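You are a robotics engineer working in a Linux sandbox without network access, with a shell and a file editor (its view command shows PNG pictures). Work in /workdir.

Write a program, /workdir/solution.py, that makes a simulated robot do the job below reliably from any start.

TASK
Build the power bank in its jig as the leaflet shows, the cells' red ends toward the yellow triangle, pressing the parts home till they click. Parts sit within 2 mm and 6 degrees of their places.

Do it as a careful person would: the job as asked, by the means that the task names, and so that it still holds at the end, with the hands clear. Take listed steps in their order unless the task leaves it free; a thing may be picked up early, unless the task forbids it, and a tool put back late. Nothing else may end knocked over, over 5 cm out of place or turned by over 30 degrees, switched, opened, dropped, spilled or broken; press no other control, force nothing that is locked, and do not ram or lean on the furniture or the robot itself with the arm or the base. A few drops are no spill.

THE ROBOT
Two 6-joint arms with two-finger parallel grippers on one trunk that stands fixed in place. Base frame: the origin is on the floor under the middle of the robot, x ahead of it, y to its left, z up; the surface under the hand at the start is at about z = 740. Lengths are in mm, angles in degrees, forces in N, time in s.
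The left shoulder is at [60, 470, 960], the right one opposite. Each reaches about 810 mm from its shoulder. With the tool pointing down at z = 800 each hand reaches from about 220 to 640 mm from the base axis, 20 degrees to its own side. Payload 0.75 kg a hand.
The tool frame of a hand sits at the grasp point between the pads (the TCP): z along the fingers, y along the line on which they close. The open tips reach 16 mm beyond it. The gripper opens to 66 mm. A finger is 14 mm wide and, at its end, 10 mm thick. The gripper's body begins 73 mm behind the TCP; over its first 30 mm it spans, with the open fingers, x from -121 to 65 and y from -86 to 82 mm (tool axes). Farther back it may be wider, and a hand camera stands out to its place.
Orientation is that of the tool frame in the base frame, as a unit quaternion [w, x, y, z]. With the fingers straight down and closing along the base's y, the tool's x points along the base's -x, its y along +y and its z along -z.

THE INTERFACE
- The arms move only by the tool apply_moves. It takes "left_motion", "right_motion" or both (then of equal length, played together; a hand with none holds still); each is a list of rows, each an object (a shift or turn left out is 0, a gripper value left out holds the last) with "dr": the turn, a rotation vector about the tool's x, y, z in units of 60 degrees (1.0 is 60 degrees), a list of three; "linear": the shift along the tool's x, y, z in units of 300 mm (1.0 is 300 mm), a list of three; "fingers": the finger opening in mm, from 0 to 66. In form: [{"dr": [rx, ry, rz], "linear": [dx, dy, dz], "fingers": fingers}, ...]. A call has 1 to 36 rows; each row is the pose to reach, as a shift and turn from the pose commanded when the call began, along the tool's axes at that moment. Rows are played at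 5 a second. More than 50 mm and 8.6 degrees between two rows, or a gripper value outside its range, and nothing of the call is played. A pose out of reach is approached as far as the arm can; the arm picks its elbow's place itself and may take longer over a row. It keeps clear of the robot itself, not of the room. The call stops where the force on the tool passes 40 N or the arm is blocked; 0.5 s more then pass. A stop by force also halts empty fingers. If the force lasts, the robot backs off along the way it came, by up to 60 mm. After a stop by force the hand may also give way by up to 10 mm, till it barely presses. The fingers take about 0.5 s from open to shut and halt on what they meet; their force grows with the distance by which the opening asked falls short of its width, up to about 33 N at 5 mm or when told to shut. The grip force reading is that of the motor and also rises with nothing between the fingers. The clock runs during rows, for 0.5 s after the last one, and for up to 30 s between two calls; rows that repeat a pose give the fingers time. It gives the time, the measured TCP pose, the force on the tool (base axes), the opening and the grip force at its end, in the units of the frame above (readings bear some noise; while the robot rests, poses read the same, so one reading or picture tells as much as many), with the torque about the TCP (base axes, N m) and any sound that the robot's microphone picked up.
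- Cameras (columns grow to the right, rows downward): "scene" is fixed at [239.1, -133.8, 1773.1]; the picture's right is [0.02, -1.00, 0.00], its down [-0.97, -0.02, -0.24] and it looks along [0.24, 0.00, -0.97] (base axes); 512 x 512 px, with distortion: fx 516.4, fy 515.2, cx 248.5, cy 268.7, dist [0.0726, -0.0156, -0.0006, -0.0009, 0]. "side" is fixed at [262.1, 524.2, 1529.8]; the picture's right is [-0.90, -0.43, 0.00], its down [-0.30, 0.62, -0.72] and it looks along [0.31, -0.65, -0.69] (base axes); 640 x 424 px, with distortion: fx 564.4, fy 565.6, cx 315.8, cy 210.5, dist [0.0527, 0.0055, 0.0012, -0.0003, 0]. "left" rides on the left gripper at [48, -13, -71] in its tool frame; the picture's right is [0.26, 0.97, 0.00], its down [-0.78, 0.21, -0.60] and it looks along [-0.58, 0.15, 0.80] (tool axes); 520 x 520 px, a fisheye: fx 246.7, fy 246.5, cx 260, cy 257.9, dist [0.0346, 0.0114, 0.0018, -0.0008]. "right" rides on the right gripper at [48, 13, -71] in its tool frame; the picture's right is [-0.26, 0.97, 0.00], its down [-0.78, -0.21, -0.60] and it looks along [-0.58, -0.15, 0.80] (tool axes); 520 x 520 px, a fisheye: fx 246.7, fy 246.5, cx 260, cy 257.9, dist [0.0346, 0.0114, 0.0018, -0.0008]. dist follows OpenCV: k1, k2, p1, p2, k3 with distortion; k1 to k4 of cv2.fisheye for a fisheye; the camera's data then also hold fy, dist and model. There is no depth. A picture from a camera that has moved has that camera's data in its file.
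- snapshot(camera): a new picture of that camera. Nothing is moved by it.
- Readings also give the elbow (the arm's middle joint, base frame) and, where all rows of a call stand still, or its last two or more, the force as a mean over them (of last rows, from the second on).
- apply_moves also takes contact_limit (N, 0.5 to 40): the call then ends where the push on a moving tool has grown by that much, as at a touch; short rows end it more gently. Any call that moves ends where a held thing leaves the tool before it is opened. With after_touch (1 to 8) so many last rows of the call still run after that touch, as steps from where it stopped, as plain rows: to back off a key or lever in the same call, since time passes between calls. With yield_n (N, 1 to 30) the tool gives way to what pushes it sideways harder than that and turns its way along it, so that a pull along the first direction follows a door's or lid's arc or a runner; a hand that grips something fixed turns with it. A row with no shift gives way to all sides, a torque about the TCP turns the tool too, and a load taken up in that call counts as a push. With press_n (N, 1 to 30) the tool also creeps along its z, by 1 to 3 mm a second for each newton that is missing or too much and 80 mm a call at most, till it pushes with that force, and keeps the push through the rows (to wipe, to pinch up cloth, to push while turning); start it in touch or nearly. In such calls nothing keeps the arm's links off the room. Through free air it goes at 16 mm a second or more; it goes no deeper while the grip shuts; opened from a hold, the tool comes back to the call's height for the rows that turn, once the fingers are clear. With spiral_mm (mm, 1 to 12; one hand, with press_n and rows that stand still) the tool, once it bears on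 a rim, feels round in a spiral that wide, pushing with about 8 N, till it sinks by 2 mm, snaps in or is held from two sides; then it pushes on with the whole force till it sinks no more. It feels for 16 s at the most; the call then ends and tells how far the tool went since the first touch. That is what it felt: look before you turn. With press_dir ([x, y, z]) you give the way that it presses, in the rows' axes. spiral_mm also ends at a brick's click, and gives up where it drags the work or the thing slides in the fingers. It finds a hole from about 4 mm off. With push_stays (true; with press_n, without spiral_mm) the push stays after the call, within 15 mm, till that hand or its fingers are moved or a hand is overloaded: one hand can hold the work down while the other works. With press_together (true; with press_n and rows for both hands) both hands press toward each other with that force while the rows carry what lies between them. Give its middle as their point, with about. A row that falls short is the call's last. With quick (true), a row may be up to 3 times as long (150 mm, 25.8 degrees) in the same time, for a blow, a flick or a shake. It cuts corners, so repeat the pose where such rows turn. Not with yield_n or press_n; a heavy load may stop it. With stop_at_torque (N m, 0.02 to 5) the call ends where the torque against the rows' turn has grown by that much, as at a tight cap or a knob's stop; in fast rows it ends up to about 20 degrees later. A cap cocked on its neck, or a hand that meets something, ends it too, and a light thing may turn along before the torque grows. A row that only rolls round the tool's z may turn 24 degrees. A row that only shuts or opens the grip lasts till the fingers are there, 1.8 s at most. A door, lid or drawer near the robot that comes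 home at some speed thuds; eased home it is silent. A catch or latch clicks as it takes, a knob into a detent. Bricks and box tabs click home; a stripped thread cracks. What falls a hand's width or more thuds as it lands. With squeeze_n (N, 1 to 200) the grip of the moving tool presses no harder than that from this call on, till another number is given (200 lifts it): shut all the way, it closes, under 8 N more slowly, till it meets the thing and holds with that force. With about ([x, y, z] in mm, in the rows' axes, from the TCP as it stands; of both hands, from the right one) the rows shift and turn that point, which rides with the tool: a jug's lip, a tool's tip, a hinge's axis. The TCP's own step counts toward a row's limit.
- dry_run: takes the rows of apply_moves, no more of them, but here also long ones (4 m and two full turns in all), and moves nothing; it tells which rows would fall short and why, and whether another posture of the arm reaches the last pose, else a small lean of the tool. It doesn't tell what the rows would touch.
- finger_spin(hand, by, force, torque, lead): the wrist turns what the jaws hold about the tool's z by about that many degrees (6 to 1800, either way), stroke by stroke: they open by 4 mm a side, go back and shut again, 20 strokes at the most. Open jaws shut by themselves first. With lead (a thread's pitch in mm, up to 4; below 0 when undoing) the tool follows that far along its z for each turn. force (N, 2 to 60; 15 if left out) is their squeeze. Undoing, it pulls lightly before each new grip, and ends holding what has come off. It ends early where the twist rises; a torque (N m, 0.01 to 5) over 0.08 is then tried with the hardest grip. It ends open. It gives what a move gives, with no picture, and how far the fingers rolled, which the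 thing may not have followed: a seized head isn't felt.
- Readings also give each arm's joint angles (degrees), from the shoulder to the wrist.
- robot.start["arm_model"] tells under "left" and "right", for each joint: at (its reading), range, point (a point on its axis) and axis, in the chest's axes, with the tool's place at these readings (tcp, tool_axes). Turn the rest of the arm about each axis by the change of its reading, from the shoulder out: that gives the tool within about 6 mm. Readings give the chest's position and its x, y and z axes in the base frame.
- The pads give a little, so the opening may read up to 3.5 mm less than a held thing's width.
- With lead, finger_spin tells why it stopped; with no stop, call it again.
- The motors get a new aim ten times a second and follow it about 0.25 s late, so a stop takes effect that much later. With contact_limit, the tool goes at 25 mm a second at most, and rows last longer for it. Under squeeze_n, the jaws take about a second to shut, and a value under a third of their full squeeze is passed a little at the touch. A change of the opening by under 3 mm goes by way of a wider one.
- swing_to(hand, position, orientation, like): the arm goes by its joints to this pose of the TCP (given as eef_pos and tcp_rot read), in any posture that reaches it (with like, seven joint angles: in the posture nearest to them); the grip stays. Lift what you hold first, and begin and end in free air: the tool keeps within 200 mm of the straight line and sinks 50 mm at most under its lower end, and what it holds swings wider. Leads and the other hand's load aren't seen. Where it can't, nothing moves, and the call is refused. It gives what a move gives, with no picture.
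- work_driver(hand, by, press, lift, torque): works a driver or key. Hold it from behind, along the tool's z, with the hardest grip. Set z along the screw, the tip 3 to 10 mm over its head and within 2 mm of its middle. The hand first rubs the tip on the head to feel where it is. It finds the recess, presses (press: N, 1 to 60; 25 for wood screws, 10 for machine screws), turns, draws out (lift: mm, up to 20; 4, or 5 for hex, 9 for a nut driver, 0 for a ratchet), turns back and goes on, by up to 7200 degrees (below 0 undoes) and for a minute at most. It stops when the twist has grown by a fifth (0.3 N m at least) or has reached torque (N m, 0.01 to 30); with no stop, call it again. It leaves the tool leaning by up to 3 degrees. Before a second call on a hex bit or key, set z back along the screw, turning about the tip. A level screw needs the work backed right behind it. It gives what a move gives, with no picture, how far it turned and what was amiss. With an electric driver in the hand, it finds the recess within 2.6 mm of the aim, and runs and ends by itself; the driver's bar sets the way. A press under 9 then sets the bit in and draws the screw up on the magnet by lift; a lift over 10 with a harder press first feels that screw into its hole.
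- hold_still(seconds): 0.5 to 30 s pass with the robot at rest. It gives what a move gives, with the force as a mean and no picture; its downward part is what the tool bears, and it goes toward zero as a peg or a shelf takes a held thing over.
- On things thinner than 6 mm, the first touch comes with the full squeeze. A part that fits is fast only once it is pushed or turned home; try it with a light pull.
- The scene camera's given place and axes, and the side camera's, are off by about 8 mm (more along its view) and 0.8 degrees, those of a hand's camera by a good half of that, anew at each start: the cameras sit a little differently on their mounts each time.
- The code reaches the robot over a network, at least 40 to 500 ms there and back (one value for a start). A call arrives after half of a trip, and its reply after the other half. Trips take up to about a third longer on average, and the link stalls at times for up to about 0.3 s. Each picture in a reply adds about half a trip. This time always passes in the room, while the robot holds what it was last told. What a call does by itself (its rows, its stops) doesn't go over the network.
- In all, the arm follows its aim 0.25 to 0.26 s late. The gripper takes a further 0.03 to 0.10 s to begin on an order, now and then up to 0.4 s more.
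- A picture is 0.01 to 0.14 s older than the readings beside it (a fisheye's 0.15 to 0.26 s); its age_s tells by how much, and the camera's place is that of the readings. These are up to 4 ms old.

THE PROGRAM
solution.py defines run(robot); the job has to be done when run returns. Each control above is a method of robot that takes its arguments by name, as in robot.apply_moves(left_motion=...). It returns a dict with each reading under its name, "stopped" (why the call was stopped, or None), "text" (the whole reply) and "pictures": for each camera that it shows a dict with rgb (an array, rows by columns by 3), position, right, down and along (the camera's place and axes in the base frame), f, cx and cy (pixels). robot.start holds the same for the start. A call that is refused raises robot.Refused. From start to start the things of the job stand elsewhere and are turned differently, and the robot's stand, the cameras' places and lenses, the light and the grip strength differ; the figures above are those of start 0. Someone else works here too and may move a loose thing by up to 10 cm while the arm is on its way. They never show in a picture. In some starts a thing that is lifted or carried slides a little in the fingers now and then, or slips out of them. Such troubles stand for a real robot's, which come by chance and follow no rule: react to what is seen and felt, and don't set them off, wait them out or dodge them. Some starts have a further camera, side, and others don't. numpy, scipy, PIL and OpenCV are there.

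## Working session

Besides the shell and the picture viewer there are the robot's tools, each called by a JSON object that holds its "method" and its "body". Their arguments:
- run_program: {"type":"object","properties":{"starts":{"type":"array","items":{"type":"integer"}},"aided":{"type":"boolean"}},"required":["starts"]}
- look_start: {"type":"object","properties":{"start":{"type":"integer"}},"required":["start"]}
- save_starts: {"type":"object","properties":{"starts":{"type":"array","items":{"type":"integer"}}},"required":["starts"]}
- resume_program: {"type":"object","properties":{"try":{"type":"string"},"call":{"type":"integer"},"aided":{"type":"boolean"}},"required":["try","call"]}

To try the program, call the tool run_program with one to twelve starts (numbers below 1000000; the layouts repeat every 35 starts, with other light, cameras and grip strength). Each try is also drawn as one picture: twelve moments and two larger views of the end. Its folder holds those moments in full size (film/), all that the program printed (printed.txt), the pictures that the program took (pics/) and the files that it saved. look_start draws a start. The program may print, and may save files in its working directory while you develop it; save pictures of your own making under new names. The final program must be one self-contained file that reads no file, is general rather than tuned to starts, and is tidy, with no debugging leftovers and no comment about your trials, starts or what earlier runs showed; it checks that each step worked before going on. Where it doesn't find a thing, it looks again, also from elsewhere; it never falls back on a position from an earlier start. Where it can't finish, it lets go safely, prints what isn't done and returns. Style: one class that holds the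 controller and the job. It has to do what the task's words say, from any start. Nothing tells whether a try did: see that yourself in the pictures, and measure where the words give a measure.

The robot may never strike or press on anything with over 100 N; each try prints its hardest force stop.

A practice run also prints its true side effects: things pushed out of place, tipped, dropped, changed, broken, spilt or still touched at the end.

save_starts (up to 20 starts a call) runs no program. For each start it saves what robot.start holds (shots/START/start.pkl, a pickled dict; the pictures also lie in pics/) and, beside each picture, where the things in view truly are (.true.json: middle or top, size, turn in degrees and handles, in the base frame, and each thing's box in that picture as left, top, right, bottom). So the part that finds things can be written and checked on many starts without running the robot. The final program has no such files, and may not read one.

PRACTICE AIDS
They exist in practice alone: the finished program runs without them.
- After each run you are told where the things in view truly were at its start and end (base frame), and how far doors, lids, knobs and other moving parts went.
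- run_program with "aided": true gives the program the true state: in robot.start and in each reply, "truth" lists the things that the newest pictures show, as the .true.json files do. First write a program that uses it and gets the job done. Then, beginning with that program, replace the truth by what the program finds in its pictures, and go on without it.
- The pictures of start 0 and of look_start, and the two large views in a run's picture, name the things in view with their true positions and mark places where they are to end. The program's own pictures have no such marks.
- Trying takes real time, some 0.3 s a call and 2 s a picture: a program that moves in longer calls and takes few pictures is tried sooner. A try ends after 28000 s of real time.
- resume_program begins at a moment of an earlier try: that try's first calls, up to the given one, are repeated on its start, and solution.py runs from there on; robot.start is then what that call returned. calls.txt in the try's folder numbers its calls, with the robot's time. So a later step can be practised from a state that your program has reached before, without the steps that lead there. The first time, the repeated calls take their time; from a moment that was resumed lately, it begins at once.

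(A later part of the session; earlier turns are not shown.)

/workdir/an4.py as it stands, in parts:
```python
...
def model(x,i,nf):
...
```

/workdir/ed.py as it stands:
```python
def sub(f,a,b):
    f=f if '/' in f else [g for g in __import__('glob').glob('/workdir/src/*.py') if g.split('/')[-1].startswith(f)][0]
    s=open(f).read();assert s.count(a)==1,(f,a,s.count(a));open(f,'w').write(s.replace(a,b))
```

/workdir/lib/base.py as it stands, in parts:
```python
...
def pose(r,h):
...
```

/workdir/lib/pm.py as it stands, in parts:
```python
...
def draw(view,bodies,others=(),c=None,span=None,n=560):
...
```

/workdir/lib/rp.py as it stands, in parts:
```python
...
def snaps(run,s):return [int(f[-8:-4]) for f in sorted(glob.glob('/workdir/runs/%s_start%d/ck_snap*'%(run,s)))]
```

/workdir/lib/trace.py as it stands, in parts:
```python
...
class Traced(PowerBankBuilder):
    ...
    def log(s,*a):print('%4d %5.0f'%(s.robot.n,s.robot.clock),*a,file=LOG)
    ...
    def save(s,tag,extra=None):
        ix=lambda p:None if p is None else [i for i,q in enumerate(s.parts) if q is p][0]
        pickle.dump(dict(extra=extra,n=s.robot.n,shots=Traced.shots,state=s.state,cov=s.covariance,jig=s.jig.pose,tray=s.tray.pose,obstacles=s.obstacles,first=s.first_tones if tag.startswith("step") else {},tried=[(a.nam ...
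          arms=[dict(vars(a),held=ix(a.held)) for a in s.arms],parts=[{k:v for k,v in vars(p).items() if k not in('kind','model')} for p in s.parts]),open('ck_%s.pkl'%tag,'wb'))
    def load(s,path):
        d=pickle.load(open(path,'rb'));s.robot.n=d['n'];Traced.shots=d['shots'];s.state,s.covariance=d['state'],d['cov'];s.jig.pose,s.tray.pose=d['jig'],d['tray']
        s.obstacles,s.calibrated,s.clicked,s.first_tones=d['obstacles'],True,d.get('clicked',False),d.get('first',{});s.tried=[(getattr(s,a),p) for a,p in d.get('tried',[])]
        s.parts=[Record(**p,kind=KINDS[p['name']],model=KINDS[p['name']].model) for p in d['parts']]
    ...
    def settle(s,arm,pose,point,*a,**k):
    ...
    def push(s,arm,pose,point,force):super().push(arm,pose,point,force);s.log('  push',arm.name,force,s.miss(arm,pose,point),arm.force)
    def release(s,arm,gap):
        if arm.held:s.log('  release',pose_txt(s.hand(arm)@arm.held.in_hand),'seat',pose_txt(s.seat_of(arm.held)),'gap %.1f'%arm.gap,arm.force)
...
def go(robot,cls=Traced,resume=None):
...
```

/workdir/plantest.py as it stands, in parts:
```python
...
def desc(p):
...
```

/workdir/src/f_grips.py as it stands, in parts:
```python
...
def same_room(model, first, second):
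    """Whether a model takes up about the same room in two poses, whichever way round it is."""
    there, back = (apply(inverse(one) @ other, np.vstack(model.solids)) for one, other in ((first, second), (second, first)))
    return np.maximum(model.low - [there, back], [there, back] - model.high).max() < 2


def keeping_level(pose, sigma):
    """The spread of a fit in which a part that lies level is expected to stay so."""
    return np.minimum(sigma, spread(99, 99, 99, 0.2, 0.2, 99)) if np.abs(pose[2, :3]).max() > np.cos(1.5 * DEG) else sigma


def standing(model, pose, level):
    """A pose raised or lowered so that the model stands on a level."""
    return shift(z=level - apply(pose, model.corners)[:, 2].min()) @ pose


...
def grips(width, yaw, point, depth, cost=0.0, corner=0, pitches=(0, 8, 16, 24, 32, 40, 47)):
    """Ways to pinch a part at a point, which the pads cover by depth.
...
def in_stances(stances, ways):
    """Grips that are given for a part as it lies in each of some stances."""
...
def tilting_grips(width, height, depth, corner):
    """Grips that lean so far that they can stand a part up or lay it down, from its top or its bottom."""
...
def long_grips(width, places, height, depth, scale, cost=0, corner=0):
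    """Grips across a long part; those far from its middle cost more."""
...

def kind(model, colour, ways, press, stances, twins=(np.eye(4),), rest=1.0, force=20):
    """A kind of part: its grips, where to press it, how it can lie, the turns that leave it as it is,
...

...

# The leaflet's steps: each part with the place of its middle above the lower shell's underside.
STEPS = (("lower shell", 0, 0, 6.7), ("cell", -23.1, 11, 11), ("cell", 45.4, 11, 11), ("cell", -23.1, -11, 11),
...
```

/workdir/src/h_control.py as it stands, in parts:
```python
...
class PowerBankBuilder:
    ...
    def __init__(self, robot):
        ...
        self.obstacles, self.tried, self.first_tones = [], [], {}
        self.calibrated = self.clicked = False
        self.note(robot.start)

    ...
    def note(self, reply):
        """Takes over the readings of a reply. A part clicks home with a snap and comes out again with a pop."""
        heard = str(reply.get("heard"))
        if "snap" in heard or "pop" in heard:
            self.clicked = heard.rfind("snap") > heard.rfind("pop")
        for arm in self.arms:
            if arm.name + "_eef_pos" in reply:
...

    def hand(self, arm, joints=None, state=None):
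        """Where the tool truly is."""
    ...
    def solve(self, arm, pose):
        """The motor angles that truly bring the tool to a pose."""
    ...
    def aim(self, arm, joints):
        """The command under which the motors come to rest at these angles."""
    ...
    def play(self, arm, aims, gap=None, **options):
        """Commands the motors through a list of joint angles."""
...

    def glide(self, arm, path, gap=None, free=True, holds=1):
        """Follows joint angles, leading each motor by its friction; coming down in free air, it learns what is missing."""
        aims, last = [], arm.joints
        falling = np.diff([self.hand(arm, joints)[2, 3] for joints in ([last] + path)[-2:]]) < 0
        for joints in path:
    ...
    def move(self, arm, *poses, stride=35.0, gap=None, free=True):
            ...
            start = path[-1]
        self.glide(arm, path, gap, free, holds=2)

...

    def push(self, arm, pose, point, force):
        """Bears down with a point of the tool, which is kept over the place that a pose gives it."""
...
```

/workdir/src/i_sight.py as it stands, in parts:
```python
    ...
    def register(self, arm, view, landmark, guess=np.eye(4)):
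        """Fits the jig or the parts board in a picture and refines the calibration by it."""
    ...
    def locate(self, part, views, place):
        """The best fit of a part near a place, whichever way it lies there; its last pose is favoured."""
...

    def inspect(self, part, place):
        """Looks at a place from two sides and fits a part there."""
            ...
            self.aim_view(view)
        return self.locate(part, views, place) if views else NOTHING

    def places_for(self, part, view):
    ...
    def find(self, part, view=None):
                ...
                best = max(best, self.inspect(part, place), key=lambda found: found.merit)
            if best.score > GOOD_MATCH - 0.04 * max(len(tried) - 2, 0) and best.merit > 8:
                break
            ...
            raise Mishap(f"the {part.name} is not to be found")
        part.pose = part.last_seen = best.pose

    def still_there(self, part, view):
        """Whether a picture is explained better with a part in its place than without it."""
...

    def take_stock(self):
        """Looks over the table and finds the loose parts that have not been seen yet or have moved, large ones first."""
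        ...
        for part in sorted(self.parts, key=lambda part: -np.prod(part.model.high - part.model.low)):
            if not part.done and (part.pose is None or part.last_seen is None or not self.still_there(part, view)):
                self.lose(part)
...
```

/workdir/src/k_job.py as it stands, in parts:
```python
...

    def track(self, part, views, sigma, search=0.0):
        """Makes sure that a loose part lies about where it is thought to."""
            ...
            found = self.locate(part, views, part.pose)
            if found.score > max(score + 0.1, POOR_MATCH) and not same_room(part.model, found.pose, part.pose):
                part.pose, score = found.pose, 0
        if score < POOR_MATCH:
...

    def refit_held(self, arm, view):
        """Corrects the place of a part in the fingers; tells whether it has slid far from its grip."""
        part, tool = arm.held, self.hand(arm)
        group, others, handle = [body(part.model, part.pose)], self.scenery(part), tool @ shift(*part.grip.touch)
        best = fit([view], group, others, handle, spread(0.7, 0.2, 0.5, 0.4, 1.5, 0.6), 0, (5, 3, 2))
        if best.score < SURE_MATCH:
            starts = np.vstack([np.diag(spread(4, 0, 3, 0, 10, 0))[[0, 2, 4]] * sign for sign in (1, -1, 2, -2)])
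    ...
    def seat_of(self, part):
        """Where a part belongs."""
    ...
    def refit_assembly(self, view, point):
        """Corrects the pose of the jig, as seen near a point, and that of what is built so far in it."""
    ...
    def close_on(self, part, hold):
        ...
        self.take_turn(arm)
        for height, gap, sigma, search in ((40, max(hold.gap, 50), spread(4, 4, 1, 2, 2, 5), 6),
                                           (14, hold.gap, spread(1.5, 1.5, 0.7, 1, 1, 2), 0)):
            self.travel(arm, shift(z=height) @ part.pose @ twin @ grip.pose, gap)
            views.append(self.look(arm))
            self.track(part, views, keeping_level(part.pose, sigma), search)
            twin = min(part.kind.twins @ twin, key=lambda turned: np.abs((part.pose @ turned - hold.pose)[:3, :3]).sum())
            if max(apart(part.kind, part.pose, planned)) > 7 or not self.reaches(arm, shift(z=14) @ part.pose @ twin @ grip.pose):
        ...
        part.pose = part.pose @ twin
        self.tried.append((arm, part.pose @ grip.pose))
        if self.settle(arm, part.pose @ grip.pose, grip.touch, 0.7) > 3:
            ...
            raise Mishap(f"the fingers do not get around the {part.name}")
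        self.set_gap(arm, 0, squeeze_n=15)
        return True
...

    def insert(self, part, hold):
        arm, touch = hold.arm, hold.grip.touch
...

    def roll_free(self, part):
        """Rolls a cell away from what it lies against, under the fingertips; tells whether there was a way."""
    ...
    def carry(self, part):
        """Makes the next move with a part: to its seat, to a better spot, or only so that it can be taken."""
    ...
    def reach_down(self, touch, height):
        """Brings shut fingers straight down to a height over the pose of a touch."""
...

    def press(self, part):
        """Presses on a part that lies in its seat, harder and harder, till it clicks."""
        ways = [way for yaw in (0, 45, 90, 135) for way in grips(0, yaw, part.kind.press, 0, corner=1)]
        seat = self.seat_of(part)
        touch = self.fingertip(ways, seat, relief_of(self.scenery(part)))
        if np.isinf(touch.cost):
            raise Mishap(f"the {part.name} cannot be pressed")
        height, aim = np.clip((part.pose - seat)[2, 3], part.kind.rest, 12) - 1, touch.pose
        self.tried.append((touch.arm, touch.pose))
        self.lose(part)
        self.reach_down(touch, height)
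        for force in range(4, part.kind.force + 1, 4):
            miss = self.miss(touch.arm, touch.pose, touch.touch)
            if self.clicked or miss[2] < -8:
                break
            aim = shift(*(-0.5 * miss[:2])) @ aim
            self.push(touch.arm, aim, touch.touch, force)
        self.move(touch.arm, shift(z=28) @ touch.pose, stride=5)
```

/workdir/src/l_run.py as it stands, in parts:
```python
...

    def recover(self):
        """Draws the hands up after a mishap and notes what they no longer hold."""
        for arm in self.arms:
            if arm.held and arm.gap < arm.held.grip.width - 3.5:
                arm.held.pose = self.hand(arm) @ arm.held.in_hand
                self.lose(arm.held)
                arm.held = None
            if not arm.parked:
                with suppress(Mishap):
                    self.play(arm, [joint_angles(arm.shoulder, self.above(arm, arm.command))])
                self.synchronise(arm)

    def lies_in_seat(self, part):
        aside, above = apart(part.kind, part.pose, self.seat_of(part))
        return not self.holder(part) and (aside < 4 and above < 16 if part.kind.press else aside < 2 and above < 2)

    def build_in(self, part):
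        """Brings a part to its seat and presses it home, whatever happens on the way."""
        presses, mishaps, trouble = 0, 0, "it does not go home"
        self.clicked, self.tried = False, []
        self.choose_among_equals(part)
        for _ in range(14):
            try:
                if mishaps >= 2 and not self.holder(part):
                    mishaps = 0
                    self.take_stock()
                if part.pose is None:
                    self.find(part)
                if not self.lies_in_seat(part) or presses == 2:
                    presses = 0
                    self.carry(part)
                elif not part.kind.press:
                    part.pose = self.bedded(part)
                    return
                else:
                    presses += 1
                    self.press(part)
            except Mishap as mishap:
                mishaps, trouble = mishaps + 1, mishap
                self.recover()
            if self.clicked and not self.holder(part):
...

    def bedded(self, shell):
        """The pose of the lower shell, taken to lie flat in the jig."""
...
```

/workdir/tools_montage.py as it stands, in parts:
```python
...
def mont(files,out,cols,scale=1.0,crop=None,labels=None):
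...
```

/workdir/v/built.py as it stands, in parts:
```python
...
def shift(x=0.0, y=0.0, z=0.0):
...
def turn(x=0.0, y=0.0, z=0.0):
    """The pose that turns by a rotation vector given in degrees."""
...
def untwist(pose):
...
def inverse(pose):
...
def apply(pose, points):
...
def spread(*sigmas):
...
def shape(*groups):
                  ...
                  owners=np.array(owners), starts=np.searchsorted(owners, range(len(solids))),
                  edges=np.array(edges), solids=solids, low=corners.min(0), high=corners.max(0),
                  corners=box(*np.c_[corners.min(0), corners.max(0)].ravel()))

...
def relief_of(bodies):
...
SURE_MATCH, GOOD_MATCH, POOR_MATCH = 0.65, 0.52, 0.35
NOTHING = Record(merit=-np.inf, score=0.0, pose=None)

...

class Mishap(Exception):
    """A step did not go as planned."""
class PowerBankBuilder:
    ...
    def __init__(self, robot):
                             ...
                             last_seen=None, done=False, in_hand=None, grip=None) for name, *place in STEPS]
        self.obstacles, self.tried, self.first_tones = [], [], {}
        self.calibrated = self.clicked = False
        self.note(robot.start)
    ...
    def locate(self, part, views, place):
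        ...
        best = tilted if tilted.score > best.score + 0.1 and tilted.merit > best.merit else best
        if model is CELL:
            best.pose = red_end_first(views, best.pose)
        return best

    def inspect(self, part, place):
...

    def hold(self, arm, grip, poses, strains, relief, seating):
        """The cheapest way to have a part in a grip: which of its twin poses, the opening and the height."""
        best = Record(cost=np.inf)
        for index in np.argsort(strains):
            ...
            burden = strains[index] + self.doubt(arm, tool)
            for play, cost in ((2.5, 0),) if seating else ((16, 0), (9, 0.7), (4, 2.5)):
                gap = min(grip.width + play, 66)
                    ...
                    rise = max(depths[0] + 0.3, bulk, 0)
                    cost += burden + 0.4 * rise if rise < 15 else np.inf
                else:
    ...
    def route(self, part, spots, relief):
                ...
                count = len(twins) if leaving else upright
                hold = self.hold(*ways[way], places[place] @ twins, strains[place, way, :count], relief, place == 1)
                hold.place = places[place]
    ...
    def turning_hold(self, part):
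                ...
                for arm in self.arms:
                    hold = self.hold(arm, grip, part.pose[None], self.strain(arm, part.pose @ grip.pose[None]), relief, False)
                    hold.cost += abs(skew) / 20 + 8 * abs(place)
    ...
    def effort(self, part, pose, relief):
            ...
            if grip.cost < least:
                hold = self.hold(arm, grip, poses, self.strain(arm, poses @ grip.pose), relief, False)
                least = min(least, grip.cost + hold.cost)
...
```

View /workdir/v/b.png

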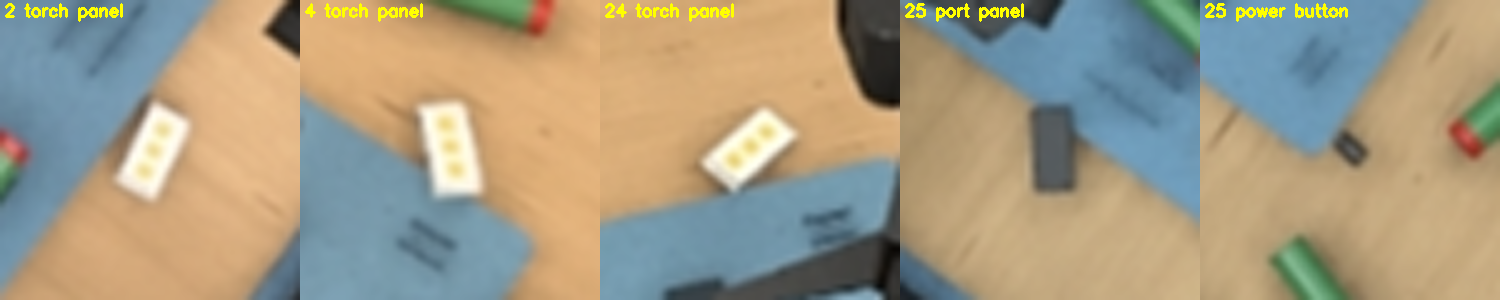

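```bash
cd /workdir; ./py - <<'EOF'
from ed import sub
# ---- solids / grips
sub('b_','''edges=np.array(edges), solids=solids, low=corners.min(0), high=corners.max(0),
                  corners=''','''edges=np.array(edges), solids=solids, points=corners, low=corners.min(0), high=corners.max(0),
                  corners=''')
sub('f_','''    there, back = (apply(inverse(one) @ other, np.vstack(model.solids)) for one, other in ((first, second), (second, first)))
    return np.maximum(model.low - [there, back], [there, back] - model.high).max() < 2
''','''    both = np.array([apply(inverse(one) @ other, model.points) for one, other in ((first, second), (second, first))])
    return np.maximum(model.low - both, both - model.high).max() < 3


def lies_level(pose):
    return np.abs(pose[2, :3]).max() > np.cos(1.5 * DEG)
''')
sub('f_','''if np.abs(pose[2, :3]).max() > np.cos(1.5 * DEG) else sigma''','''if lies_level(pose) else sigma''')
sub('f_','''apply(pose, model.corners)[:, 2].min()) @ pose''','''apply(pose, model.points)[:, 2].min()) @ pose''')
s=open('src/f_grips.py').read()
a=s.index('def kind(model');b=s.index("# The leaflet's steps")
s=s[:a]+'''def kind(model, colour, ways, stances, press=None, **traits):
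    """A kind of part, with its grips, the ways in which it can lie and the point at which it is pressed home.

    twins are turns that make no difference to it; alike is a turn that does, but cannot be seen.
    It meets the rim of its seat at rim above it and lies at rest above it till it is pressed.
    It is held with squeeze and pressed with force at the most.
    """
    usual = dict(twins=np.eye(4)[None], alike=None, rim=0.0, rest=1.0, squeeze=15, force=20)
    return Record(model=model, colour=colour, grips=ways, stances=stances, press=press, **{**usual, **traits})


FLAT = (np.eye(4), turn(x=180))
ON_SIDE = (turn(y=90), turn(y=-90))
CELL_GRIPS = (long_grips(18, (0, 10, -10, 20, -20), 0, 2.5, 12) + long_grips(18, (0, 18, -18), 0, 1.2, 12, 6, 1))
BOARD_GRIPS = grips(40, 0, (0, 0, -1.7), 0.9, 0, 1) + grips(22, 90, (0, 0, -1.7), 0.9, 1, 1)
INDICATOR_GRIPS = (grips(20, 0, (0, 0, 2), 2.2, 0, 1) + grips(12, 90, (0, 0, 2), 2.2, 0, 1)
                   + tilting_grips(20, 2.6, 1.2, 0))
BUTTON_GRIPS = (grips(9, 0, (0, 0, 5), 2.2, 0, 1) + tilting_grips(9, 4, 2.2, -1)
                + in_stances(ON_SIDE[:1], grips(9, 0, (0, 0, 0), 2, 1, 1) + grips(15, 90, (0, 0, 0.5), 2, 1, 1)))
PANEL_GRIPS = ([way for y in (0, 6, -6) for way in grips(6, 90, (0, y, 7), 2.2, abs(y) / 6)]
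               + grips(38.7, 0, (0, 0, 6), 2.5, 3, 1) + tilting_grips(38.7, 6, 1.2, -1)
               + in_stances(ON_SIDE, grips(18.6, 90, (0, 0, 0.8), 2, 1, 1) + grips(38.7, 0, (0, 0, 0), 1.3, 3, 1)))
WINDOW_GRIPS = grips(17, 90, (0, 0, 0.9), 1.3, 0, 1) + grips(25, 0, (0, 0, 0.9), 1.3, 0, 1)
KINDS = {
    "lower shell": kind(LOWER_SHELL, RUST, long_grips(47.8, (0, -25, -50), -1, 4, 25), FLAT, rim=7.1, rest=0, squeeze=25),
    "cell": kind(CELL, GREEN, CELL_GRIPS, FLAT[:1], (0, 0, 9), rest=7, force=28,
                 twins=np.array([turn(x=roll) for roll in (0, 8, -8, 16, -16, 22, -22, 28, -28, 33, -33)])),
    "charge board": kind(CHARGE_BOARD, NAVY, BOARD_GRIPS, FLAT, (0, 5, -0.6)),
    "indicator": kind(INDICATOR, (135, 138, 140), INDICATOR_GRIPS, FLAT + ON_SIDE, (0, 0, 4.8), alike=turn(z=180)),
    "button": kind(BUTTON, BLACK, BUTTON_GRIPS, FLAT + ON_SIDE[:1], (0, 0, 7.5), alike=turn(x=180),
                   twins=np.array([turn(z=yaw) for yaw in range(0, 360, 30)])),
    "torch panel": kind(TORCH_PANEL, WHITE, PANEL_GRIPS, FLAT + ON_SIDE, (0, 0, 9.3), alike=turn(x=180), rim=9.7, rest=2),
    "port panel": kind(PORT_PANEL, BLACK, PANEL_GRIPS, FLAT + ON_SIDE, (0, 0, 9.3), rim=9.7, rest=2),
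    "upper shell": kind(UPPER_SHELL, ORANGE, long_grips(47.8, (0, -25, -50), 0.5, 3.5, 25), FLAT, (0, 0, 5.4),
                        rim=9.4, squeeze=25),
    "window": kind(WINDOW, BLACK, WINDOW_GRIPS, FLAT, (0, 0, 1.5), alike=turn(z=180))}

'''+s[b:]
open('src/f_grips.py','w').write(s)

# ---- control
sub('h_','''        self.calibrated = self.clicked = False
''','''        self.calibrated, self.mishaps = False, 0
        self.snaps = self.pops = self.clicks_due = 0
''')
sub('h_','''        heard = str(reply.get("heard"))
        if "snap" in heard or "pop" in heard:
            self.clicked = heard.rfind("snap") > heard.rfind("pop")
''','''        heard = str(reply.get("heard"))
        self.snaps, self.pops = self.snaps + heard.count("snap"), self.pops + heard.count("pop")
''')
sub('h_','''    def hand(self, arm, joints=None, state=None):''','''    @property
    def clicked(self):
        """Whether the part of this step and all parts before it have clicked home."""
        return self.snaps - self.pops >= self.clicks_due > 0

    def hand(self, arm, joints=None, state=None):''')
sub('h_','''    def glide(self, arm, path, gap=None, free=True, holds=1):''','''    def glide(self, arm, path, gap=None, free=True, holds=2, start=None):''')
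sub('h_','''        aims, last = [], arm.joints
''','''        aims, last = [], arm.joints if start is None else start
''')
sub('h_','''self.glide(arm, path, gap, free, holds=2)''','''self.glide(arm, path, gap, free)''')
s=open('src/h_control.py').read()
a=s.index('    def push(self')
s=s[:a]+'''    def wrist_turns(self, arm, joints, point, offsets):
        """The turns of the wrist joints that give a point of the tool offsets in x, y and yaw.

        The wrist follows small orders to which the larger joints stick.
        """
        tools = [self.hand(arm, joints + step) for step in np.eye(7, 6)[3:] * 0.01]
        places = np.array([[*apply(tool, point)[:2], untwist(tool @ inverse(tools[3]))[5] / DEG] for tool in tools])
        return np.array(offsets) @ np.linalg.inv((places[:3] - places[3]) / 0.01) @ np.eye(6)[3:]

    def wiggle(self, arm, pose, point, length, phase):
        """Feels for an opening: a point of the tool circles ever wider about its place in a pose, and sinks by 3 mm."""
        radii = np.r_[np.linspace(0, 3, 26), 2, 1, 0]
        beats = np.arange(len(radii))
        circles = np.c_[np.cos(0.85 * beats + phase), np.sin(0.85 * beats + phase),
                        np.sin(0.53 * beats + phase) / length / DEG]
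        miss = np.r_[self.miss(arm, pose, point)[:2], untwist(self.hand(arm) @ inverse(pose))[5] / DEG]
        path = np.array([self.solve(arm, shift(z=-depth) @ pose) for depth in np.linspace(0, 3, len(radii))])
        start = np.r_[self.solve(arm, shift(z=0.1) @ pose)[:3], arm.joints[3:]]
        path += self.wrist_turns(arm, path[0], point, radii[:, None] * circles - miss)
        self.glide(arm, list(path), free=False, start=start)

    def push(self, arm, pose, point, force):
        """Bears down with a point of the tool, which the wrist keeps over the place that a pose gives it."""
        turns = self.wrist_turns(arm, arm.joints, point, [*np.clip(-self.miss(arm, pose, point)[:2], -2.5, 2.5), 0])
        heights = np.array([apply(self.hand(arm, arm.joints + step), point)[2] for step in np.eye(7, 6) * 0.01])
        wind = (heights[6] - heights[:6]) * force / (0.01 * DEG) / STIFFNESS
        arm.lead = np.clip(np.r_[wind[:3], turns[3:]] / 0.1, -1, 1)
        start, goal = joint_angles(arm.shoulder, arm.command), self.aim(arm, arm.joints + turns) + wind
        self.play(arm, [start + (goal - start) * share for share in (0.3, 0.6, 0.8, 1, 1, 1)])

    def bear_down(self, arm, pose, point, most):
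        """Pushes harder and harder, till a part clicks home or the tool has sunk far below a pose."""
        for force in range(4, most + 1, 4):
            if not self.clicked and self.miss(arm, pose, point)[2] > -8:
                self.push(arm, pose, point, force)

'''
open('src/h_control.py','w').write(s)

# ---- sight
sub('i_','''        if model is CELL:
            best.pose = red_end_first(views, best.pose)
        return best
''','''        best.pose = red_end_first(views, best.pose) if model is CELL else self.likelier(part, best.pose)
        return best

    def likelier(self, part, pose):
        """Of the two poses in which a part looks alike, the one that it has reached with the lesser change.

        A part not seen before stands upright, or has toppled off the edge of the parts board.
        """
        def change(option):
            foot = (0, 0, part.model.low[2])
            if part.last_seen is None:
                return (np.abs(apply(inverse(self.tray.pose) @ option, foot)) - TRAY.high)[:2].max() - 50 * option[2, 2]
            turned = np.linalg.norm((option @ part.kind.twins - part.last_seen)[:, :3, :3], axis=(1, 2)).min()
            return turned + 0.02 * np.linalg.norm(apply(option, foot) - apply(part.last_seen, foot))

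        return pose if part.kind.alike is None else min(pose, pose @ part.kind.alike, key=change)
''')

# ---- plan
sub('j_','''    def hold(self, arm, grip, poses, strains, relief, seating):
        """The cheapest way to have a part in a grip: which of its twin poses, the opening and the height."""
''','''    def hold(self, arm, grip, poses, strains, relief, rest=None):
        """The cheapest way to have a part in a grip: which of its twin poses, the opening and the height.

        In its seat, where it will lie at rest above its pose, the part may be let go from higher up.
        """
        seating = rest is not None
''')
sub('j_','''((2.5, 0),) if seating''','''((10, 0), (6, 0.3), (2.5, 0.8)) if seating''')
sub('j_','''cost += burden + 0.4 * rise if rise < 15 else np.inf''','''cost += burden + 0.4 * rise + 1.5 * max(rise - rest - 3.5, 0) if rise < 15 else np.inf''')
sub('j_','''relief, place == 1)''','''relief,
                                 sort.rest if place == 1 else None)''')
sub('j_','''self.strain(arm, part.pose @ grip.pose[None]), relief, False)''','''self.strain(arm, part.pose @ grip.pose[None]), relief)''')
sub('j_','''self.strain(arm, poses @ grip.pose), relief, False)''','''self.strain(arm, poses @ grip.pose), relief)''')
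EOF
grep -n "relax" src/*.py lib/*.py
```

```text
(no output)
```

```bash
cd /workdir; for s in 17 1 2; do echo == $s; ./lg 025 $s | grep -E 'push|STEP|snap|pop' | awk '/STEP/{printf "\n%s %s: ", $5,$6} /push/{gsub(/[\[\]]/,""); printf "%s:%s ", $5,$8} /snap|pop/{printf "%s ", $NF}' | head -14; echo; done
```

```text
== 17

lower shell: 
cell cpu: 4:5.95 snap 8:0.74 
cell cpu: 4:6.77 8:5.55 12:5.37 16:5.17 20:5.06 snap 24:0.29 
cell cpu: 4:7.23 8:6.47 12:6.37 snap 16:-0.01 
cell cpu: 4:6.27 8:1.01 12:-0.71 16:-0.78 20:-0.82 24:-0.82 4:0.88 8:0.77 12:0.55 16:0.63 20:0.32 24:0.2 28:0.08 32:0.07 4:0.04 8:-0.25 12:-0.77 16:-0.88 20:-0.88 24:-0.58 28:-0.59 4:-0.98 8:-1.19 12:-1. 16:-1.06 20:-1.36 4:0.26 8:0.06 12:-0.02 16:-0.2 20:-0.28 24:-0.78 4:-0.19 8:-0.28 12:-0.31 16:-0.5 20:-1.23 4:0.73 8:0.35 12:0.02 16:-0.1 20:-0.01 24:-0.12 28:-0.24 4:0.79 8:0.49 12:0.2 16:0.17 20:0.25 24:0.16 28:0.15 
== 1

lower shell: 
cell cpu: 4:7.98 8:6.6 snap 12:1.64 
cell cpu: 4:8.55 8:7.95 12:6.86 16:6.76 20:6.74 snap 24:0.38 
cell cpu: 4:7.67 8:6.58 snap 12:1.34 
cell cpu: 4:7.1 snap 8:1.3 
charge board: 4:7.18 8:6.31 12:5.91 16:5.72 20:5.53 4:5.71 8:5.61 12:5.12 16:4.82 20:4.72 snap 4:2.23 
indicator cpu: snap 
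button cpu: 4:0.36 snap 8:-0.93 
torch panel: snap 
port panel: snap 
upper shell: pop snap 
window cpu: pop 4:4.02 pop 8:3.75 12:3.46 16:3.26 20:2.97 snap 
== 2

lower shell: 
cell cpu: 4:3.31 snap 8:-1.03 
cell cpu: 4:5.97 8:4.58 snap 12:0.02 
cell cpu: 4:5.49 snap 8:-0.09 
cell cpu: 4:3.78 snap 8:-0.26 
charge board: snap 4:1.77 
indicator cpu: snap 
button cpu: snap 4:0.01 
torch panel: snap 
port panel: snap 4:-0.71 
upper shell: snap 4:0.75 
window cpu: snap 4:-0.73 
```

```bash
cd /workdir; ./py - <<'EOF'
from ed import sub
sub('h_','''        self.calibrated, self.mishaps = False, 0
        self.snaps = self.pops = self.clicks_due = 0
''','''        self.calibrated, self.step = False, new_step()
''')
sub('h_','''        self.obstacles, self.tried, self.first_tones = [], [], {}
''','''        self.obstacles, self.first_tones = [], {}
''')
sub('h_','''        self.snaps, self.pops = self.snaps + heard.count("snap"), self.pops + heard.count("pop")
''','''        self.step.clicks += heard.count("snap") - heard.count("pop")
        self.step.popped |= "pop" in heard
''')
sub('h_','''        """Whether the part of this step and all parts before it have clicked home."""
        return self.snaps - self.pops >= self.clicks_due > 0
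''','''        """Whether the part of this step has clicked home, and no other has come out."""
        return self.step.clicks > 0
''')
sub('h_','''class Mishap(Exception):''','''def new_step():
    """The record of what happens while one part is built in."""
    return Record(clicks=0, popped=False, tried=[], presses=0, refusals=0, mishaps=0)


class Mishap(Exception):''')
import glob
for f in glob.glob('src/*.py'):
    s=open(f).read();t=s.replace('self.tried','self.step.tried')
    if t!=s:open(f,'w').write(t)

sub('k_','''    def track(self, part, views, sigma, search=0.0):''','''    def grounded(self, part):
        """A part's pose; if it lies level, it is put exactly on what it nearly stands on."""
        level = part.pose[2, 3] - cast(self.scenery(part), part.pose[:3, 3], -UP[None])[0][0]
        pose = standing(part.model, part.pose, max(level, TABLE))
        return pose if lies_level(pose) and abs(pose[2, 3] - part.pose[2, 3]) < 2.5 else part.pose

    def track(self, part, views, sigma, search=0.0):''')
sub('k_','''            if found.score > max(score + 0.1, POOR_MATCH) and not same_room(part.model, found.pose, part.pose):
''','''            better = max(score + 0.1 + 0.07 * self.step.mishaps, POOR_MATCH)
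            if found.score > better and not same_room(part.model, found.pose, part.pose):
''')
sub('k_','''        part, tool = arm.held, self.hand(arm)
''','''        part, tool = arm.held, self.hand(arm)
        if self.has_dropped(arm):
            raise Mishap(f"the {part.name} has slipped out")
''')
sub('k_','''    def refit_held(self, arm, view):''','''    def has_dropped(self, arm):
        return arm.held and arm.gap < arm.held.grip.width - 3.5

    def refit_held(self, arm, view):''')
sub('k_','''spread(4, 4, 1, 2, 2, 5), 6),''','''spread(4, 4, 0.5, 2, 2, 5), 6),''')
sub('k_','''spread(1.5, 1.5, 0.7, 1, 1, 2), 0)):''','''spread(1.5, 1.5, 0.4, 1, 1, 2), 0)):''')
sub('k_','''            views.append(self.look(arm))
            self.track(part, views, keeping_level''','''            views.append(self.look(arm))
            part.pose = self.grounded(part)
            self.track(part, views, keeping_level''')
sub('k_','squeeze_n=15','squeeze_n=part.kind.squeeze')
s=open('src/k_job.py').read()
a=s.index('    def insert(self');b=s.index('    def roll_free')
s=s[:a]+'''    def work_in(self, arm, goal, low):
        """Takes a held part past the rim of its seat and down to a height; goal gives the tool's pose for a height."""
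        part = arm.held
        height, foot = part.kind.rim, apply(part.in_hand, (0, 0, part.model.low[2]))
        self.move(arm, goal(height + 11), stride=3)
        path = self.line(arm, arm.joints, self.solve(arm, goal(height + 2.5)), 1.2)
        self.glide(arm, path + self.line(arm, path[-1], self.solve(arm, goal(height - 2)), 0.8), free=False, holds=1)
        for attempt in range(4):
            self.wiggle(arm, goal(height - 2), foot, 2 * part.model.high[:2].max(), 2 * attempt + self.step.mishaps)
            if not self.clicked and self.miss(arm, goal(height), foot)[2] < -2.5:
                self.move(arm, goal(low - 0.8), stride=0.8, free=False)
            height = self.miss(arm, goal(0), foot)[2]
            if self.clicked or height < low + 2:
                break

    def turn_over(self, part):
        """Takes a part that does not click to be the other way round, if that cannot be seen."""
        alike = part.kind.alike
        if alike is not None:
            part.pose = part.last_seen = part.pose @ alike
        if alike is not None and self.holder(part):
            part.in_hand, part.grip = part.in_hand @ alike, in_stances([alike], [part.grip])[0]

    def insert(self, part, hold):
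        """Puts a held part into its seat. One that may be the wrong way round is pushed home before it is let go."""
        arm, sort, touch = hold.arm, part.kind, hold.grip.touch
        twin, low = inverse(self.seat_of(part)) @ hold.pose, max(hold.rise, sort.rest)
        foot = apply(self.seat_of(part), skin(part.model.corners, 2))
        entry = sort.rim or max(overlap(relief_of(self.scenery(part))[1:2], foot)[0] + 1.5, low, sort.rest + 2.5)

        def goal(height):
            return shift(z=height) @ self.seat_of(part) @ twin @ inverse(part.in_hand)

        for height in (entry + 15, entry + (7 if sort.rim else 3)):
            self.travel(arm, goal(height))
            view = self.look(arm)
            if self.refit_held(arm, view):
                return
            self.refit_assembly(view, self.seat_of(part)[:3, 3])
        self.step.tried.append((arm, goal(0)))
        clicks = self.step.clicks
        if sort.rim:
            self.work_in(arm, goal, low)
        else:
            self.settle(arm, goal(entry), touch, 0.45)
            if not self.clicked:
                self.move(arm, goal(low - 0.8), stride=0.8, free=False)
        blocked = self.miss(arm, goal(low), touch)[2] > 3.5
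        on_trial = not blocked and sort.alike is not None and hold.rise < 0.5 and self.step.refusals < 4
        if on_trial and not self.clicked:
            self.bear_down(arm, goal(0), touch, 16)
            self.move(arm, self.hand(arm), free=False)
        if (blocked or on_trial) and self.step.clicks <= clicks:
            self.move(arm, goal(entry + 10), stride=1.5)
            self.step.refusals += on_trial
            if on_trial and self.step.refusals % 2 == 0:
                self.turn_over(part)
            raise Mishap(f"the {part.name} does not go in")
        self.release(arm, hold.gap)
        if not self.clicked:
            view = self.look(arm)
            self.refit_assembly(view, self.seat_of(part)[:3, 3])
            part.pose = shift(z=sort.rest) @ self.seat_of(part)
            self.track(part, [view], spread(1, 1, 1.5, 1, 1, 2))

'''+s[b:]
a=s.index('    def press(self')
s=s[:a]+'''    def press(self, part):
        """Presses on a part that lies in its seat till it clicks; tells how high above the seat it is left."""
        ways = [way for yaw in (0, 45, 90, 135) for way in grips(0, yaw, part.kind.press, 0, corner=1)]
        sort, seat = part.kind, self.seat_of(part)
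        touch = self.fingertip(ways, seat, relief_of(self.scenery(part)))
        if np.isinf(touch.cost):
            raise Mishap(f"the {part.name} cannot be pressed")
        arm, height = touch.arm, np.clip((part.pose - seat)[2, 3], sort.rest, 12)
        self.step.tried.append((arm, touch.pose))
        if not part.done:
            self.lose(part)
        self.reach_down(touch, height - 1)
        self.bear_down(arm, touch.pose, touch.touch, sort.force)
        height = self.miss(arm, touch.pose, touch.touch)[2]
        if not self.clicked and height > sort.rest + 1.5:
            self.wiggle(arm, shift(z=height - 1) @ touch.pose, touch.touch, 60, self.step.presses)
            self.bear_down(arm, touch.pose, touch.touch, sort.force)
            height = self.miss(arm, touch.pose, touch.touch)[2]
        self.move(arm, shift(z=28) @ touch.pose, stride=5)
        return height

    def press_home(self, part):
        """Presses a part, and the last ones before it if one has come out. A part that has sunk a long way is home."""
        self.step.presses += 1
        height = self.press(part)
        for other in [other for other in self.parts if other.done and other.kind.press][:-4:-1]:
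            if self.step.popped and not self.clicked:
                self.press(other)
        if -3 < height < part.kind.rest - 5:
            self.step.clicks = 1

'''
open('src/k_job.py','w').write(s)
s=open('src/l_run.py').read()
a=s.index('    def recover(self');b=s.index('    def bedded')
s=s[:a]+'''    def recover(self):
        """Draws the hands up after a mishap, without what they have lost or what has clicked home."""
        for arm in self.arms:
            if self.has_dropped(arm) or arm.held and self.clicked:
                arm.held.pose = self.hand(arm) @ arm.held.in_hand
                self.lose(arm.held)
                arm.held = None
                with suppress(Mishap):
                    self.set_gap(arm, min(arm.gap + 5, 66))
            if not arm.parked:
                with suppress(Mishap):
                    self.play(arm, [joint_angles(arm.shoulder, self.above(arm, arm.command))])
                self.synchronise(arm)

    def lies_in_seat(self, part):
        aside, above = apart(part.kind, part.pose, self.seat_of(part))
        return not self.holder(part) and (aside < 4 and above < 14 if part.kind.press else aside < 2 and above < 2)

    def advance(self, part):
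        """Does the next thing that a part needs; tells whether it is built in."""
        if part.pose is None:
            self.find(part)
        if not self.lies_in_seat(part):
            self.step.presses = 0
            self.carry(part)
        elif not part.kind.press:
            return True
        elif self.step.presses < 2:
            self.press_home(part)
        else:
            self.turn_over(part)
            self.carry(part)
            self.step.presses = 0
        return False

    def build_in(self, part):
        """Brings a part to its seat and presses it home, whatever happens on the way."""
        self.step, checked, trouble = new_step(), 0, "it does not go home"
        self.choose_among_equals(part)
        for _ in range(24):
            try:
                if self.step.mishaps >= checked + 2 and not self.holder(part):
                    checked = self.step.mishaps
                    self.take_stock()
                if self.advance(part):
                    part.pose = self.bedded(part)
                    return
            except Mishap as mishap:
                self.step.mishaps, trouble = self.step.mishaps + 1, mishap
                self.recover()
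            if self.clicked and not self.holder(part):
                part.pose = self.seat_of(part)
                return
        raise Mishap(f"the {part.name} is not built in: {trouble}")

'''+s[b:]
open('src/l_run.py','w').write(s)
sub('lib/trace.py',"tried=[(a.name,p) for a,p in s.tried],clicked=s.clicked,","step=dict(vars(s.step),tried=[(a.name,p) for a,p in s.step.tried]),")
sub('lib/trace.py',"s.obstacles,s.calibrated,s.clicked,s.first_tones=d['obstacles'],True,d.get('clicked',False),d.get('first',{});s.tried=[(getattr(s,a),p) for a,p in d.get('tried',[])]",
 "s.obstacles,s.calibrated,s.first_tones=d['obstacles'],True,d.get('first',{});vars(s.step).update(d.get('step',{}));s.step.tried=[(getattr(s,a),p) for a,p in s.step.tried]\n        for o in s.obstacles:o.model.points=np.vstack(o.model.solids)")
sub('lib/trace.py',"    def release(s,arm,gap):","""    def wiggle(s,arm,pose,point,*a):
        m=s.miss(arm,pose,point);super().wiggle(arm,pose,point,*a);s.log('  wiggle',m,'->',s.miss(arm,pose,point),arm.force)
    def turn_over(s,part):super().turn_over(part);s.log(' turn_over')
    def release(s,arm,gap):""")
EOF
grep -n "None" runs/025_start{21,5,4}/log.txt runs/029_start7/log.txt runs/027_start{1,8}/log.txt | grep plan | awk -F: '!s[$1]++' ; for r in "025 21" "025 5" "025 4" "029 7" "027 1" "027 8" "025 18"; do set -- $r; grep -B2 -m1 'plan.*None' runs/$1_start$2/log.txt | grep -E 'locate|refit' | tail -1 | cut -c1-170; done
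```

```text
runs/025_start21/log.txt:323: 735  2031  plan port panel None 3.8s
runs/025_start5/log.txt:302: 635  1716  plan port panel None 1.8s
runs/025_start4/log.txt:123: 294   822  plan cell None 2.3s
runs/029_start7/log.txt:131: 401  1081  plan port panel None 2.1s
runs/027_start1/log.txt:194: 447  1274  plan torch panel None 5.3s
runs/027_start8/log.txt:229: 462  1213  plan upper shell None 0.9s
 735  2031   locate port panel at [217. 101.] 0.88 m90 (220.5 104.2 742.0 h-85.9 up-0.00) TRUE(220 103 743 h41 t90) #139 4.5s
 635  1716   locate port panel at [215. 226.] 0.90 m112 (217.1 224.0 741.0 h52.7 up-0.00) TRUE(213 224 743 h-39 t90) #142 2.7s
 401  1081   locate port panel at [ 251. -331.] 0.57 m41 (248.0 -349.4 744.0 h91.2 up0.47) TRUE(282 98 776 h5 t23) #67 4.2s
 447  1274   locate torch panel at [369.   3.] 0.86 m196 (352.8 -3.6 741.3 h33.2 up0.00) TRUE(347 -10 743 h90 t90) #101 3.0s
 462  1213   locate upper shell at [363. 201.] 0.62 m171 (364.9 200.7 765.5 h-0.5 up1.00) TRUE(346 95 755 h-1 t3) #111 4.5s
```

```bash
cd /workdir; ./py - <<'EOF'
from ed import sub
s=open('src/i_sight.py').read()
a=s.index('    def still_there(self');b=s.index('    def take_stock')
s=s[:a]+'''    def misfit(self, part, pose, views):
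        """How badly a part in a pose explains the colours in pictures, against how badly its absence does."""
        errors, others = np.full(2, 1e-6), self.scenery(part)
        for view in views:
            plan = plan_view(view, others, level_grid(shift(*pose[:3, 3]), 200, 200, 1.5))
            colours, owners = rendered([body(part.model, pose)] + others, plan.origin, plan.grid)
            seen, covered = plan.seen @ OPPONENT.T, (owners == 0) & plan.visible
            for index, expected in enumerate((np.where(covered[..., None], colours, plan.expected), plan.expected)):
                errors[index] += np.linalg.norm(seen - cv2.GaussianBlur(expected @ OPPONENT.T, None, 1), axis=-1)[covered].sum()
        return errors[0] / errors[1]

'''+s[b:]
open('src/i_sight.py','w').write(s)
sub('i_','not self.still_there(part, view)','self.misfit(part, part.pose, [view]) >= 1')
EOF
cat > ev7.py <<'EOF'
from lib.rp import *
import re
pos={};neg={}
for s in (1,2,4,5,21,23,25,31):
    seen={}
    for l in open('runs/025_start%d/log.txt'%s):
        m=re.match(r'\s*(\d+)\s+\d+\s+(refit) ([a-z ]+) ([\d.]+) .*\(([-\d.]+) ([-\d.]+) ([-\d.]+) h([-\d.]+) up([-\d.]+)\) TRUE\((\S+) (\S+) (\S+) h(\S+) t(\S+)\)',l)
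        if not m or float(m[14])>1:continue
        seated=float(m[12])>765;key=(m[3],seated)
        seen[key]=seen.get(key,0)+1
        if seen[key]>2:continue
        b,arm,v=ck('025',s,int(m[1]))
        for lm in(b.jig,b.tray):b.register(arm,v,lm)
        p0=np.array([float(m[i]) for i in(5,6,7)])
        part=min([p for p in b.parts if p.name==m[3] and p.pose is not None and not p.done],key=lambda p:np.linalg.norm(p.pose[:3,3]-p0),default=None)
        if part is None:continue
        pose=shift(*p0)@turn(z=float(m[8]));pos.setdefault(key,[]).append(b.misfit(part,pose,[v]))
        if seated:
            nxt=[p for p in b.parts if not p.done and p is not part][:1]
            for q in nxt:neg.setdefault((q.name,True),[]).append(b.misfit(q,b.seat_of(q),[v]))
        else:neg.setdefault(key,[]).append(b.misfit(part,pose@(shift(y=part.model.high[1]*2+4) if part.model.high[1]<part.model.high[0] else shift(x=part.model.high[0]*2+4)),[v]))
for k in sorted(set(pos)|set(neg)):print(k,'pos',np.sort(pos.get(k,[0]))[-4:],'neg',np.sort(neg.get(k,[0]))[:5])
EOF
time timeout 560 ./py ev7.py
```

```text
('button', False) pos [0.17 0.2  0.22 0.26] neg [0.64 1.   1.27 1.39 1.69]
('button', True) pos [0.21 0.21 0.22 0.24] neg [1.29 1.57 1.67 1.76 1.83]
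('cell', False) pos [0.39 0.46 0.46 0.56] neg [1.2  1.41 1.83 2.11 2.18]
('cell', True) pos [0.22] neg [1.8  1.86 1.99 2.43 2.55]
('charge board', False) pos [1.19 1.24 1.81 1.88] neg [1.65 2.15 2.19 2.34 2.39]
('charge board', True) pos [0.21 0.28 0.3  0.49] neg [0]
('indicator', False) pos [0.75 0.79 0.83 0.95] neg [1.02 1.07 1.67 1.77 1.78]
('indicator', True) pos [0.44 0.48 0.53 0.57] neg [0.61 1.4  1.44 1.49 1.59]
('lower shell', False) pos [0.38 0.38 0.39 0.4 ] neg [2.73 2.76 2.77 2.79 2.85]
('lower shell', True) pos [0.37 0.38 0.4  0.41] neg [0]
('port panel', False) pos [0.16 0.17 0.2  0.2 ] neg [0.7  1.1  1.73 1.84 1.93]
('port panel', True) pos [0.21 0.32] neg [2.16 4.16 4.98 5.06 5.24]
('torch panel', False) pos [0.58 0.75 0.83 1.04] neg [1.03 1.13 1.22 1.34 1.41]
('torch panel', True) pos [0.28 0.29 0.32 0.34] neg [1.   1.   1.   4.86 6.02]
('upper shell', False) pos [0.44 0.46 0.49 0.51] neg [2.95 3.22 3.43 3.43 3.66]
('upper shell', True) pos [0.22 0.23 0.24] neg [3.93 4.07]
('window', False) pos [0.25 0.26 0.27 0.29] neg [3.09 3.7  3.85 5.05 6.2 ]
('window', True) pos [0.21 0.23 0.28] neg [0.81 1.24 2.01]
real	1m22.909s
user	2m14.600s
sys	0m1.546s
```

```bash
cd /workdir; cat > ev8.py <<'EOF'
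from lib.rp import *
import re
from tools_montage import mont
ims=[]
for s in (1,2,4,5,21,23,25,31):
    for l in open('runs/025_start%d/log.txt'%s):
        m=re.match(r'\s*(\d+)\s+\d+\s+(refit) (charge board) ([\d.]+) .*\(([-\d.]+) ([-\d.]+) ([-\d.]+) h([-\d.]+) up([-\d.]+)\) TRUE',l)
        if not m:continue
        b,arm,v=ck('025',s,int(m[1]))
        for lm in(b.jig,b.tray):b.register(arm,v,lm)
        part=b.parts[5];pose=shift(*[float(m[i]) for i in(5,6,7)])@turn(z=float(m[8]));others=b.scenery(part)
        plan=plan_view(v,others,level_grid(shift(*pose[:3,3]),200,200,1.5));c,o=rendered([body(part.model,pose)]+others,plan.origin,plan.grid);cov=(o==0)&plan.visible
        print(s,np.median(plan.seen[cov],0).round(),np.median(c[cov],0).round(),np.median(plan.expected[cov],0).round(),round(b.misfit(part,pose,[v]),2))
        ims.append(draw(v,[body(part.model,pose)],others,n=200,gamma=1,dots=False));break
mont(ims,'v/b.png',8)
EOF
timeout 560 ./py ev8.py
```

```text
1 [ 85. 106. 139.] [ 40.  65. 130.] [ 92. 123. 144.] 1.24
2 [35. 54. 84.] [ 40.  65. 130.] [ 91. 121. 137.] 0.77
4 [108. 124. 153.] [ 40.  65. 130.] [ 96. 124. 143.] 1.81
5 [41. 59. 86.] [ 40.  65. 130.] [ 85. 113. 128.] 0.96
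21 [ 43.  67. 104.] [ 40.  65. 130.] [ 85. 114. 131.] 0.56
23 [ 46.  68. 106.] [ 40.  65. 130.] [ 88. 116. 134.] 0.54
25 [ 48.  70. 101.] [ 40.  65. 130.] [ 99. 132. 148.] 0.58
31 [ 47.  74. 116.] [ 40.  65. 130.] [ 88. 118. 133.] 0.49
```

View /workdir/v/b.png

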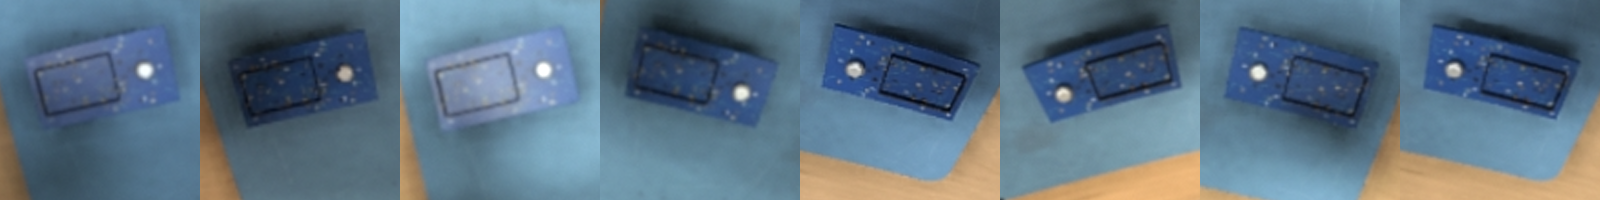

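```bash
cd /workdir; ./py - <<'EOF'
from ed import sub
s=open('src/i_sight.py').read()
a=s.index('    def misfit(self');b=s.index('    def take_stock')
s=s[:a]+s[b:]
a=s.index('    def inspect(self')
s=s[:a]+'''    def misfit(self, part, pose, view):
        """How badly a part in a pose explains the colours in a picture, against how badly its absence does."""
        others = self.scenery(part)
        plan = plan_view(view, others, level_grid(shift(*pose[:3, 3]), 200, 200, 1.5))
        colours, owners = rendered([body(part.model, pose)] + others, plan.origin, plan.grid)
        covered = (owners == 0) & plan.visible
        errors = [np.linalg.norm((plan.seen - cv2.GaussianBlur(expected, None, 1)) @ OPPONENT.T, axis=-1)[covered].sum()
                  for expected in (np.where(covered[..., None], colours, plan.expected), plan.expected)]
        return (errors[0] + 1e-6) / (errors[1] + 1e-6)

'''+s[a:]
open('src/i_sight.py','w').write(s)
sub('i_','self.misfit(part, part.pose, [view]) >= 1','self.misfit(part, part.pose, view) >= 1')
sub('i_','''        return self.locate(part, views, place) if views else NOTHING
''','''        found = self.locate(part, views, place) if views else NOTHING
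        if found.merit > 0 and min(self.misfit(part, found.pose, view) for view in views) > 1.25:
            found.merit = min(found.merit / 4, LEAST_MERIT - 1)
        return found
''')
sub('i_','best.merit > 8:','best.merit > LEAST_MERIT:')
sub('h_','''NOTHING = ''','''LEAST_MERIT = 8.0
NOTHING = ''')
sub('i_','''        part.pose = part.last_seen = best.pose
''','''        part.pose = part.last_seen = self.grounded(part, best.pose)
''')
s=open('src/k_job.py').read()
a=s.index('    def grounded(self');b=s.index('    def track(self')
s=s[:a]+s[b:]
s=s.replace('self.grounded(part)','self.grounded(part, part.pose)')
open('src/k_job.py','w').write(s)
sub('i_','''    def misfit(self''','''    def grounded(self, part, pose):
        """A pose of a part; if it lies level, it is put exactly on what it nearly stands on."""
        level = pose[2, 3] + 3 - cast(self.scenery(part), pose[:3, 3] + 3 * UP, -UP[None])[0][0]
        rested = standing(part.model, pose, max(level, TABLE))
        return rested if lies_level(pose) and abs(rested[2, 3] - pose[2, 3]) < 2.5 else pose

    def misfit(self''')
EOF
cat > t8.py <<'EOF'
# planner on hard cases
from lib.rp import *
from plantest import desc
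def case(run,s,n,name,pose=None):
    n=max(k for k in snaps(run,s) if k<=n);b,arm,v=ck(run,s,n)
    for a in b.arms:a.held=None
    part=[p for p in b.parts if p.name==name and not p.done][0]
    if pose is not None:part.pose=b.grounded(part,pose)
    print(run,s,name,six(part.pose));t=time.time()
    p=b.plan(part);print('  plan',desc(p),'%.1f'%(time.time()-t))
    if not p:
        try:h=b.turning_hold(part);print('  turning',h.cost,h.arm.name,h.grip.width,'%.1f'%(time.time()-t))
        except Mishap as e:print('  ',e)
    return b,part
if __name__=='__main__':
    case('025',21,735,'port panel',shift(220.5,104.2,742)@turn(z=41)@turn(y=90))
    case('025',5,635,'port panel',shift(217,224,741)@turn(z=-39)@turn(y=90))
    case('025',18,307,'cell')
EOF
timeout 300 ./py t8.py; grep -E "locate cell|plan cell" runs/025_start18/log.txt | tail -2 | cut -c1-150; ./lg 025 4 | grep -B3 -A1 'button lies' | cut -c1-150
```

```text
025 21 port panel [220.5  104.2  743.   -32.08  85.79  32.08]
  plan None 1.6
  turning 4.444444444444442 left 36.02797041806231 2.5
025 5 port panel [217.   224.   743.    30.52  86.19 -30.52]
  plan None 1.3
  turning 4.750000000000005 left 52.42218249294202 2.2
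025 18 cell [388.45  33.86 780.84   6.87  -0.17  -0.85]
  plan left w18 g0.0 take 0.3 lean 7 gap 34 leave 4.3 lean 8 rise 8.6 SEAT 0.2
 307   832  plan cell None 1.1s
 307   832  plan cell None 0.7s
 718 2108 overview scene
 726 2131 locate button at [544. 22.] 0.63 m25 (560.4 48.0 764.1 h-83.0 up-0.00) TRUE(404 33 777 h173 t119) #129 2.0s
 726 2131 plan button None 7.3s
 726 2131 RECOVER the button lies where the hands cannot take it
 728 2144 RECOVER None
```

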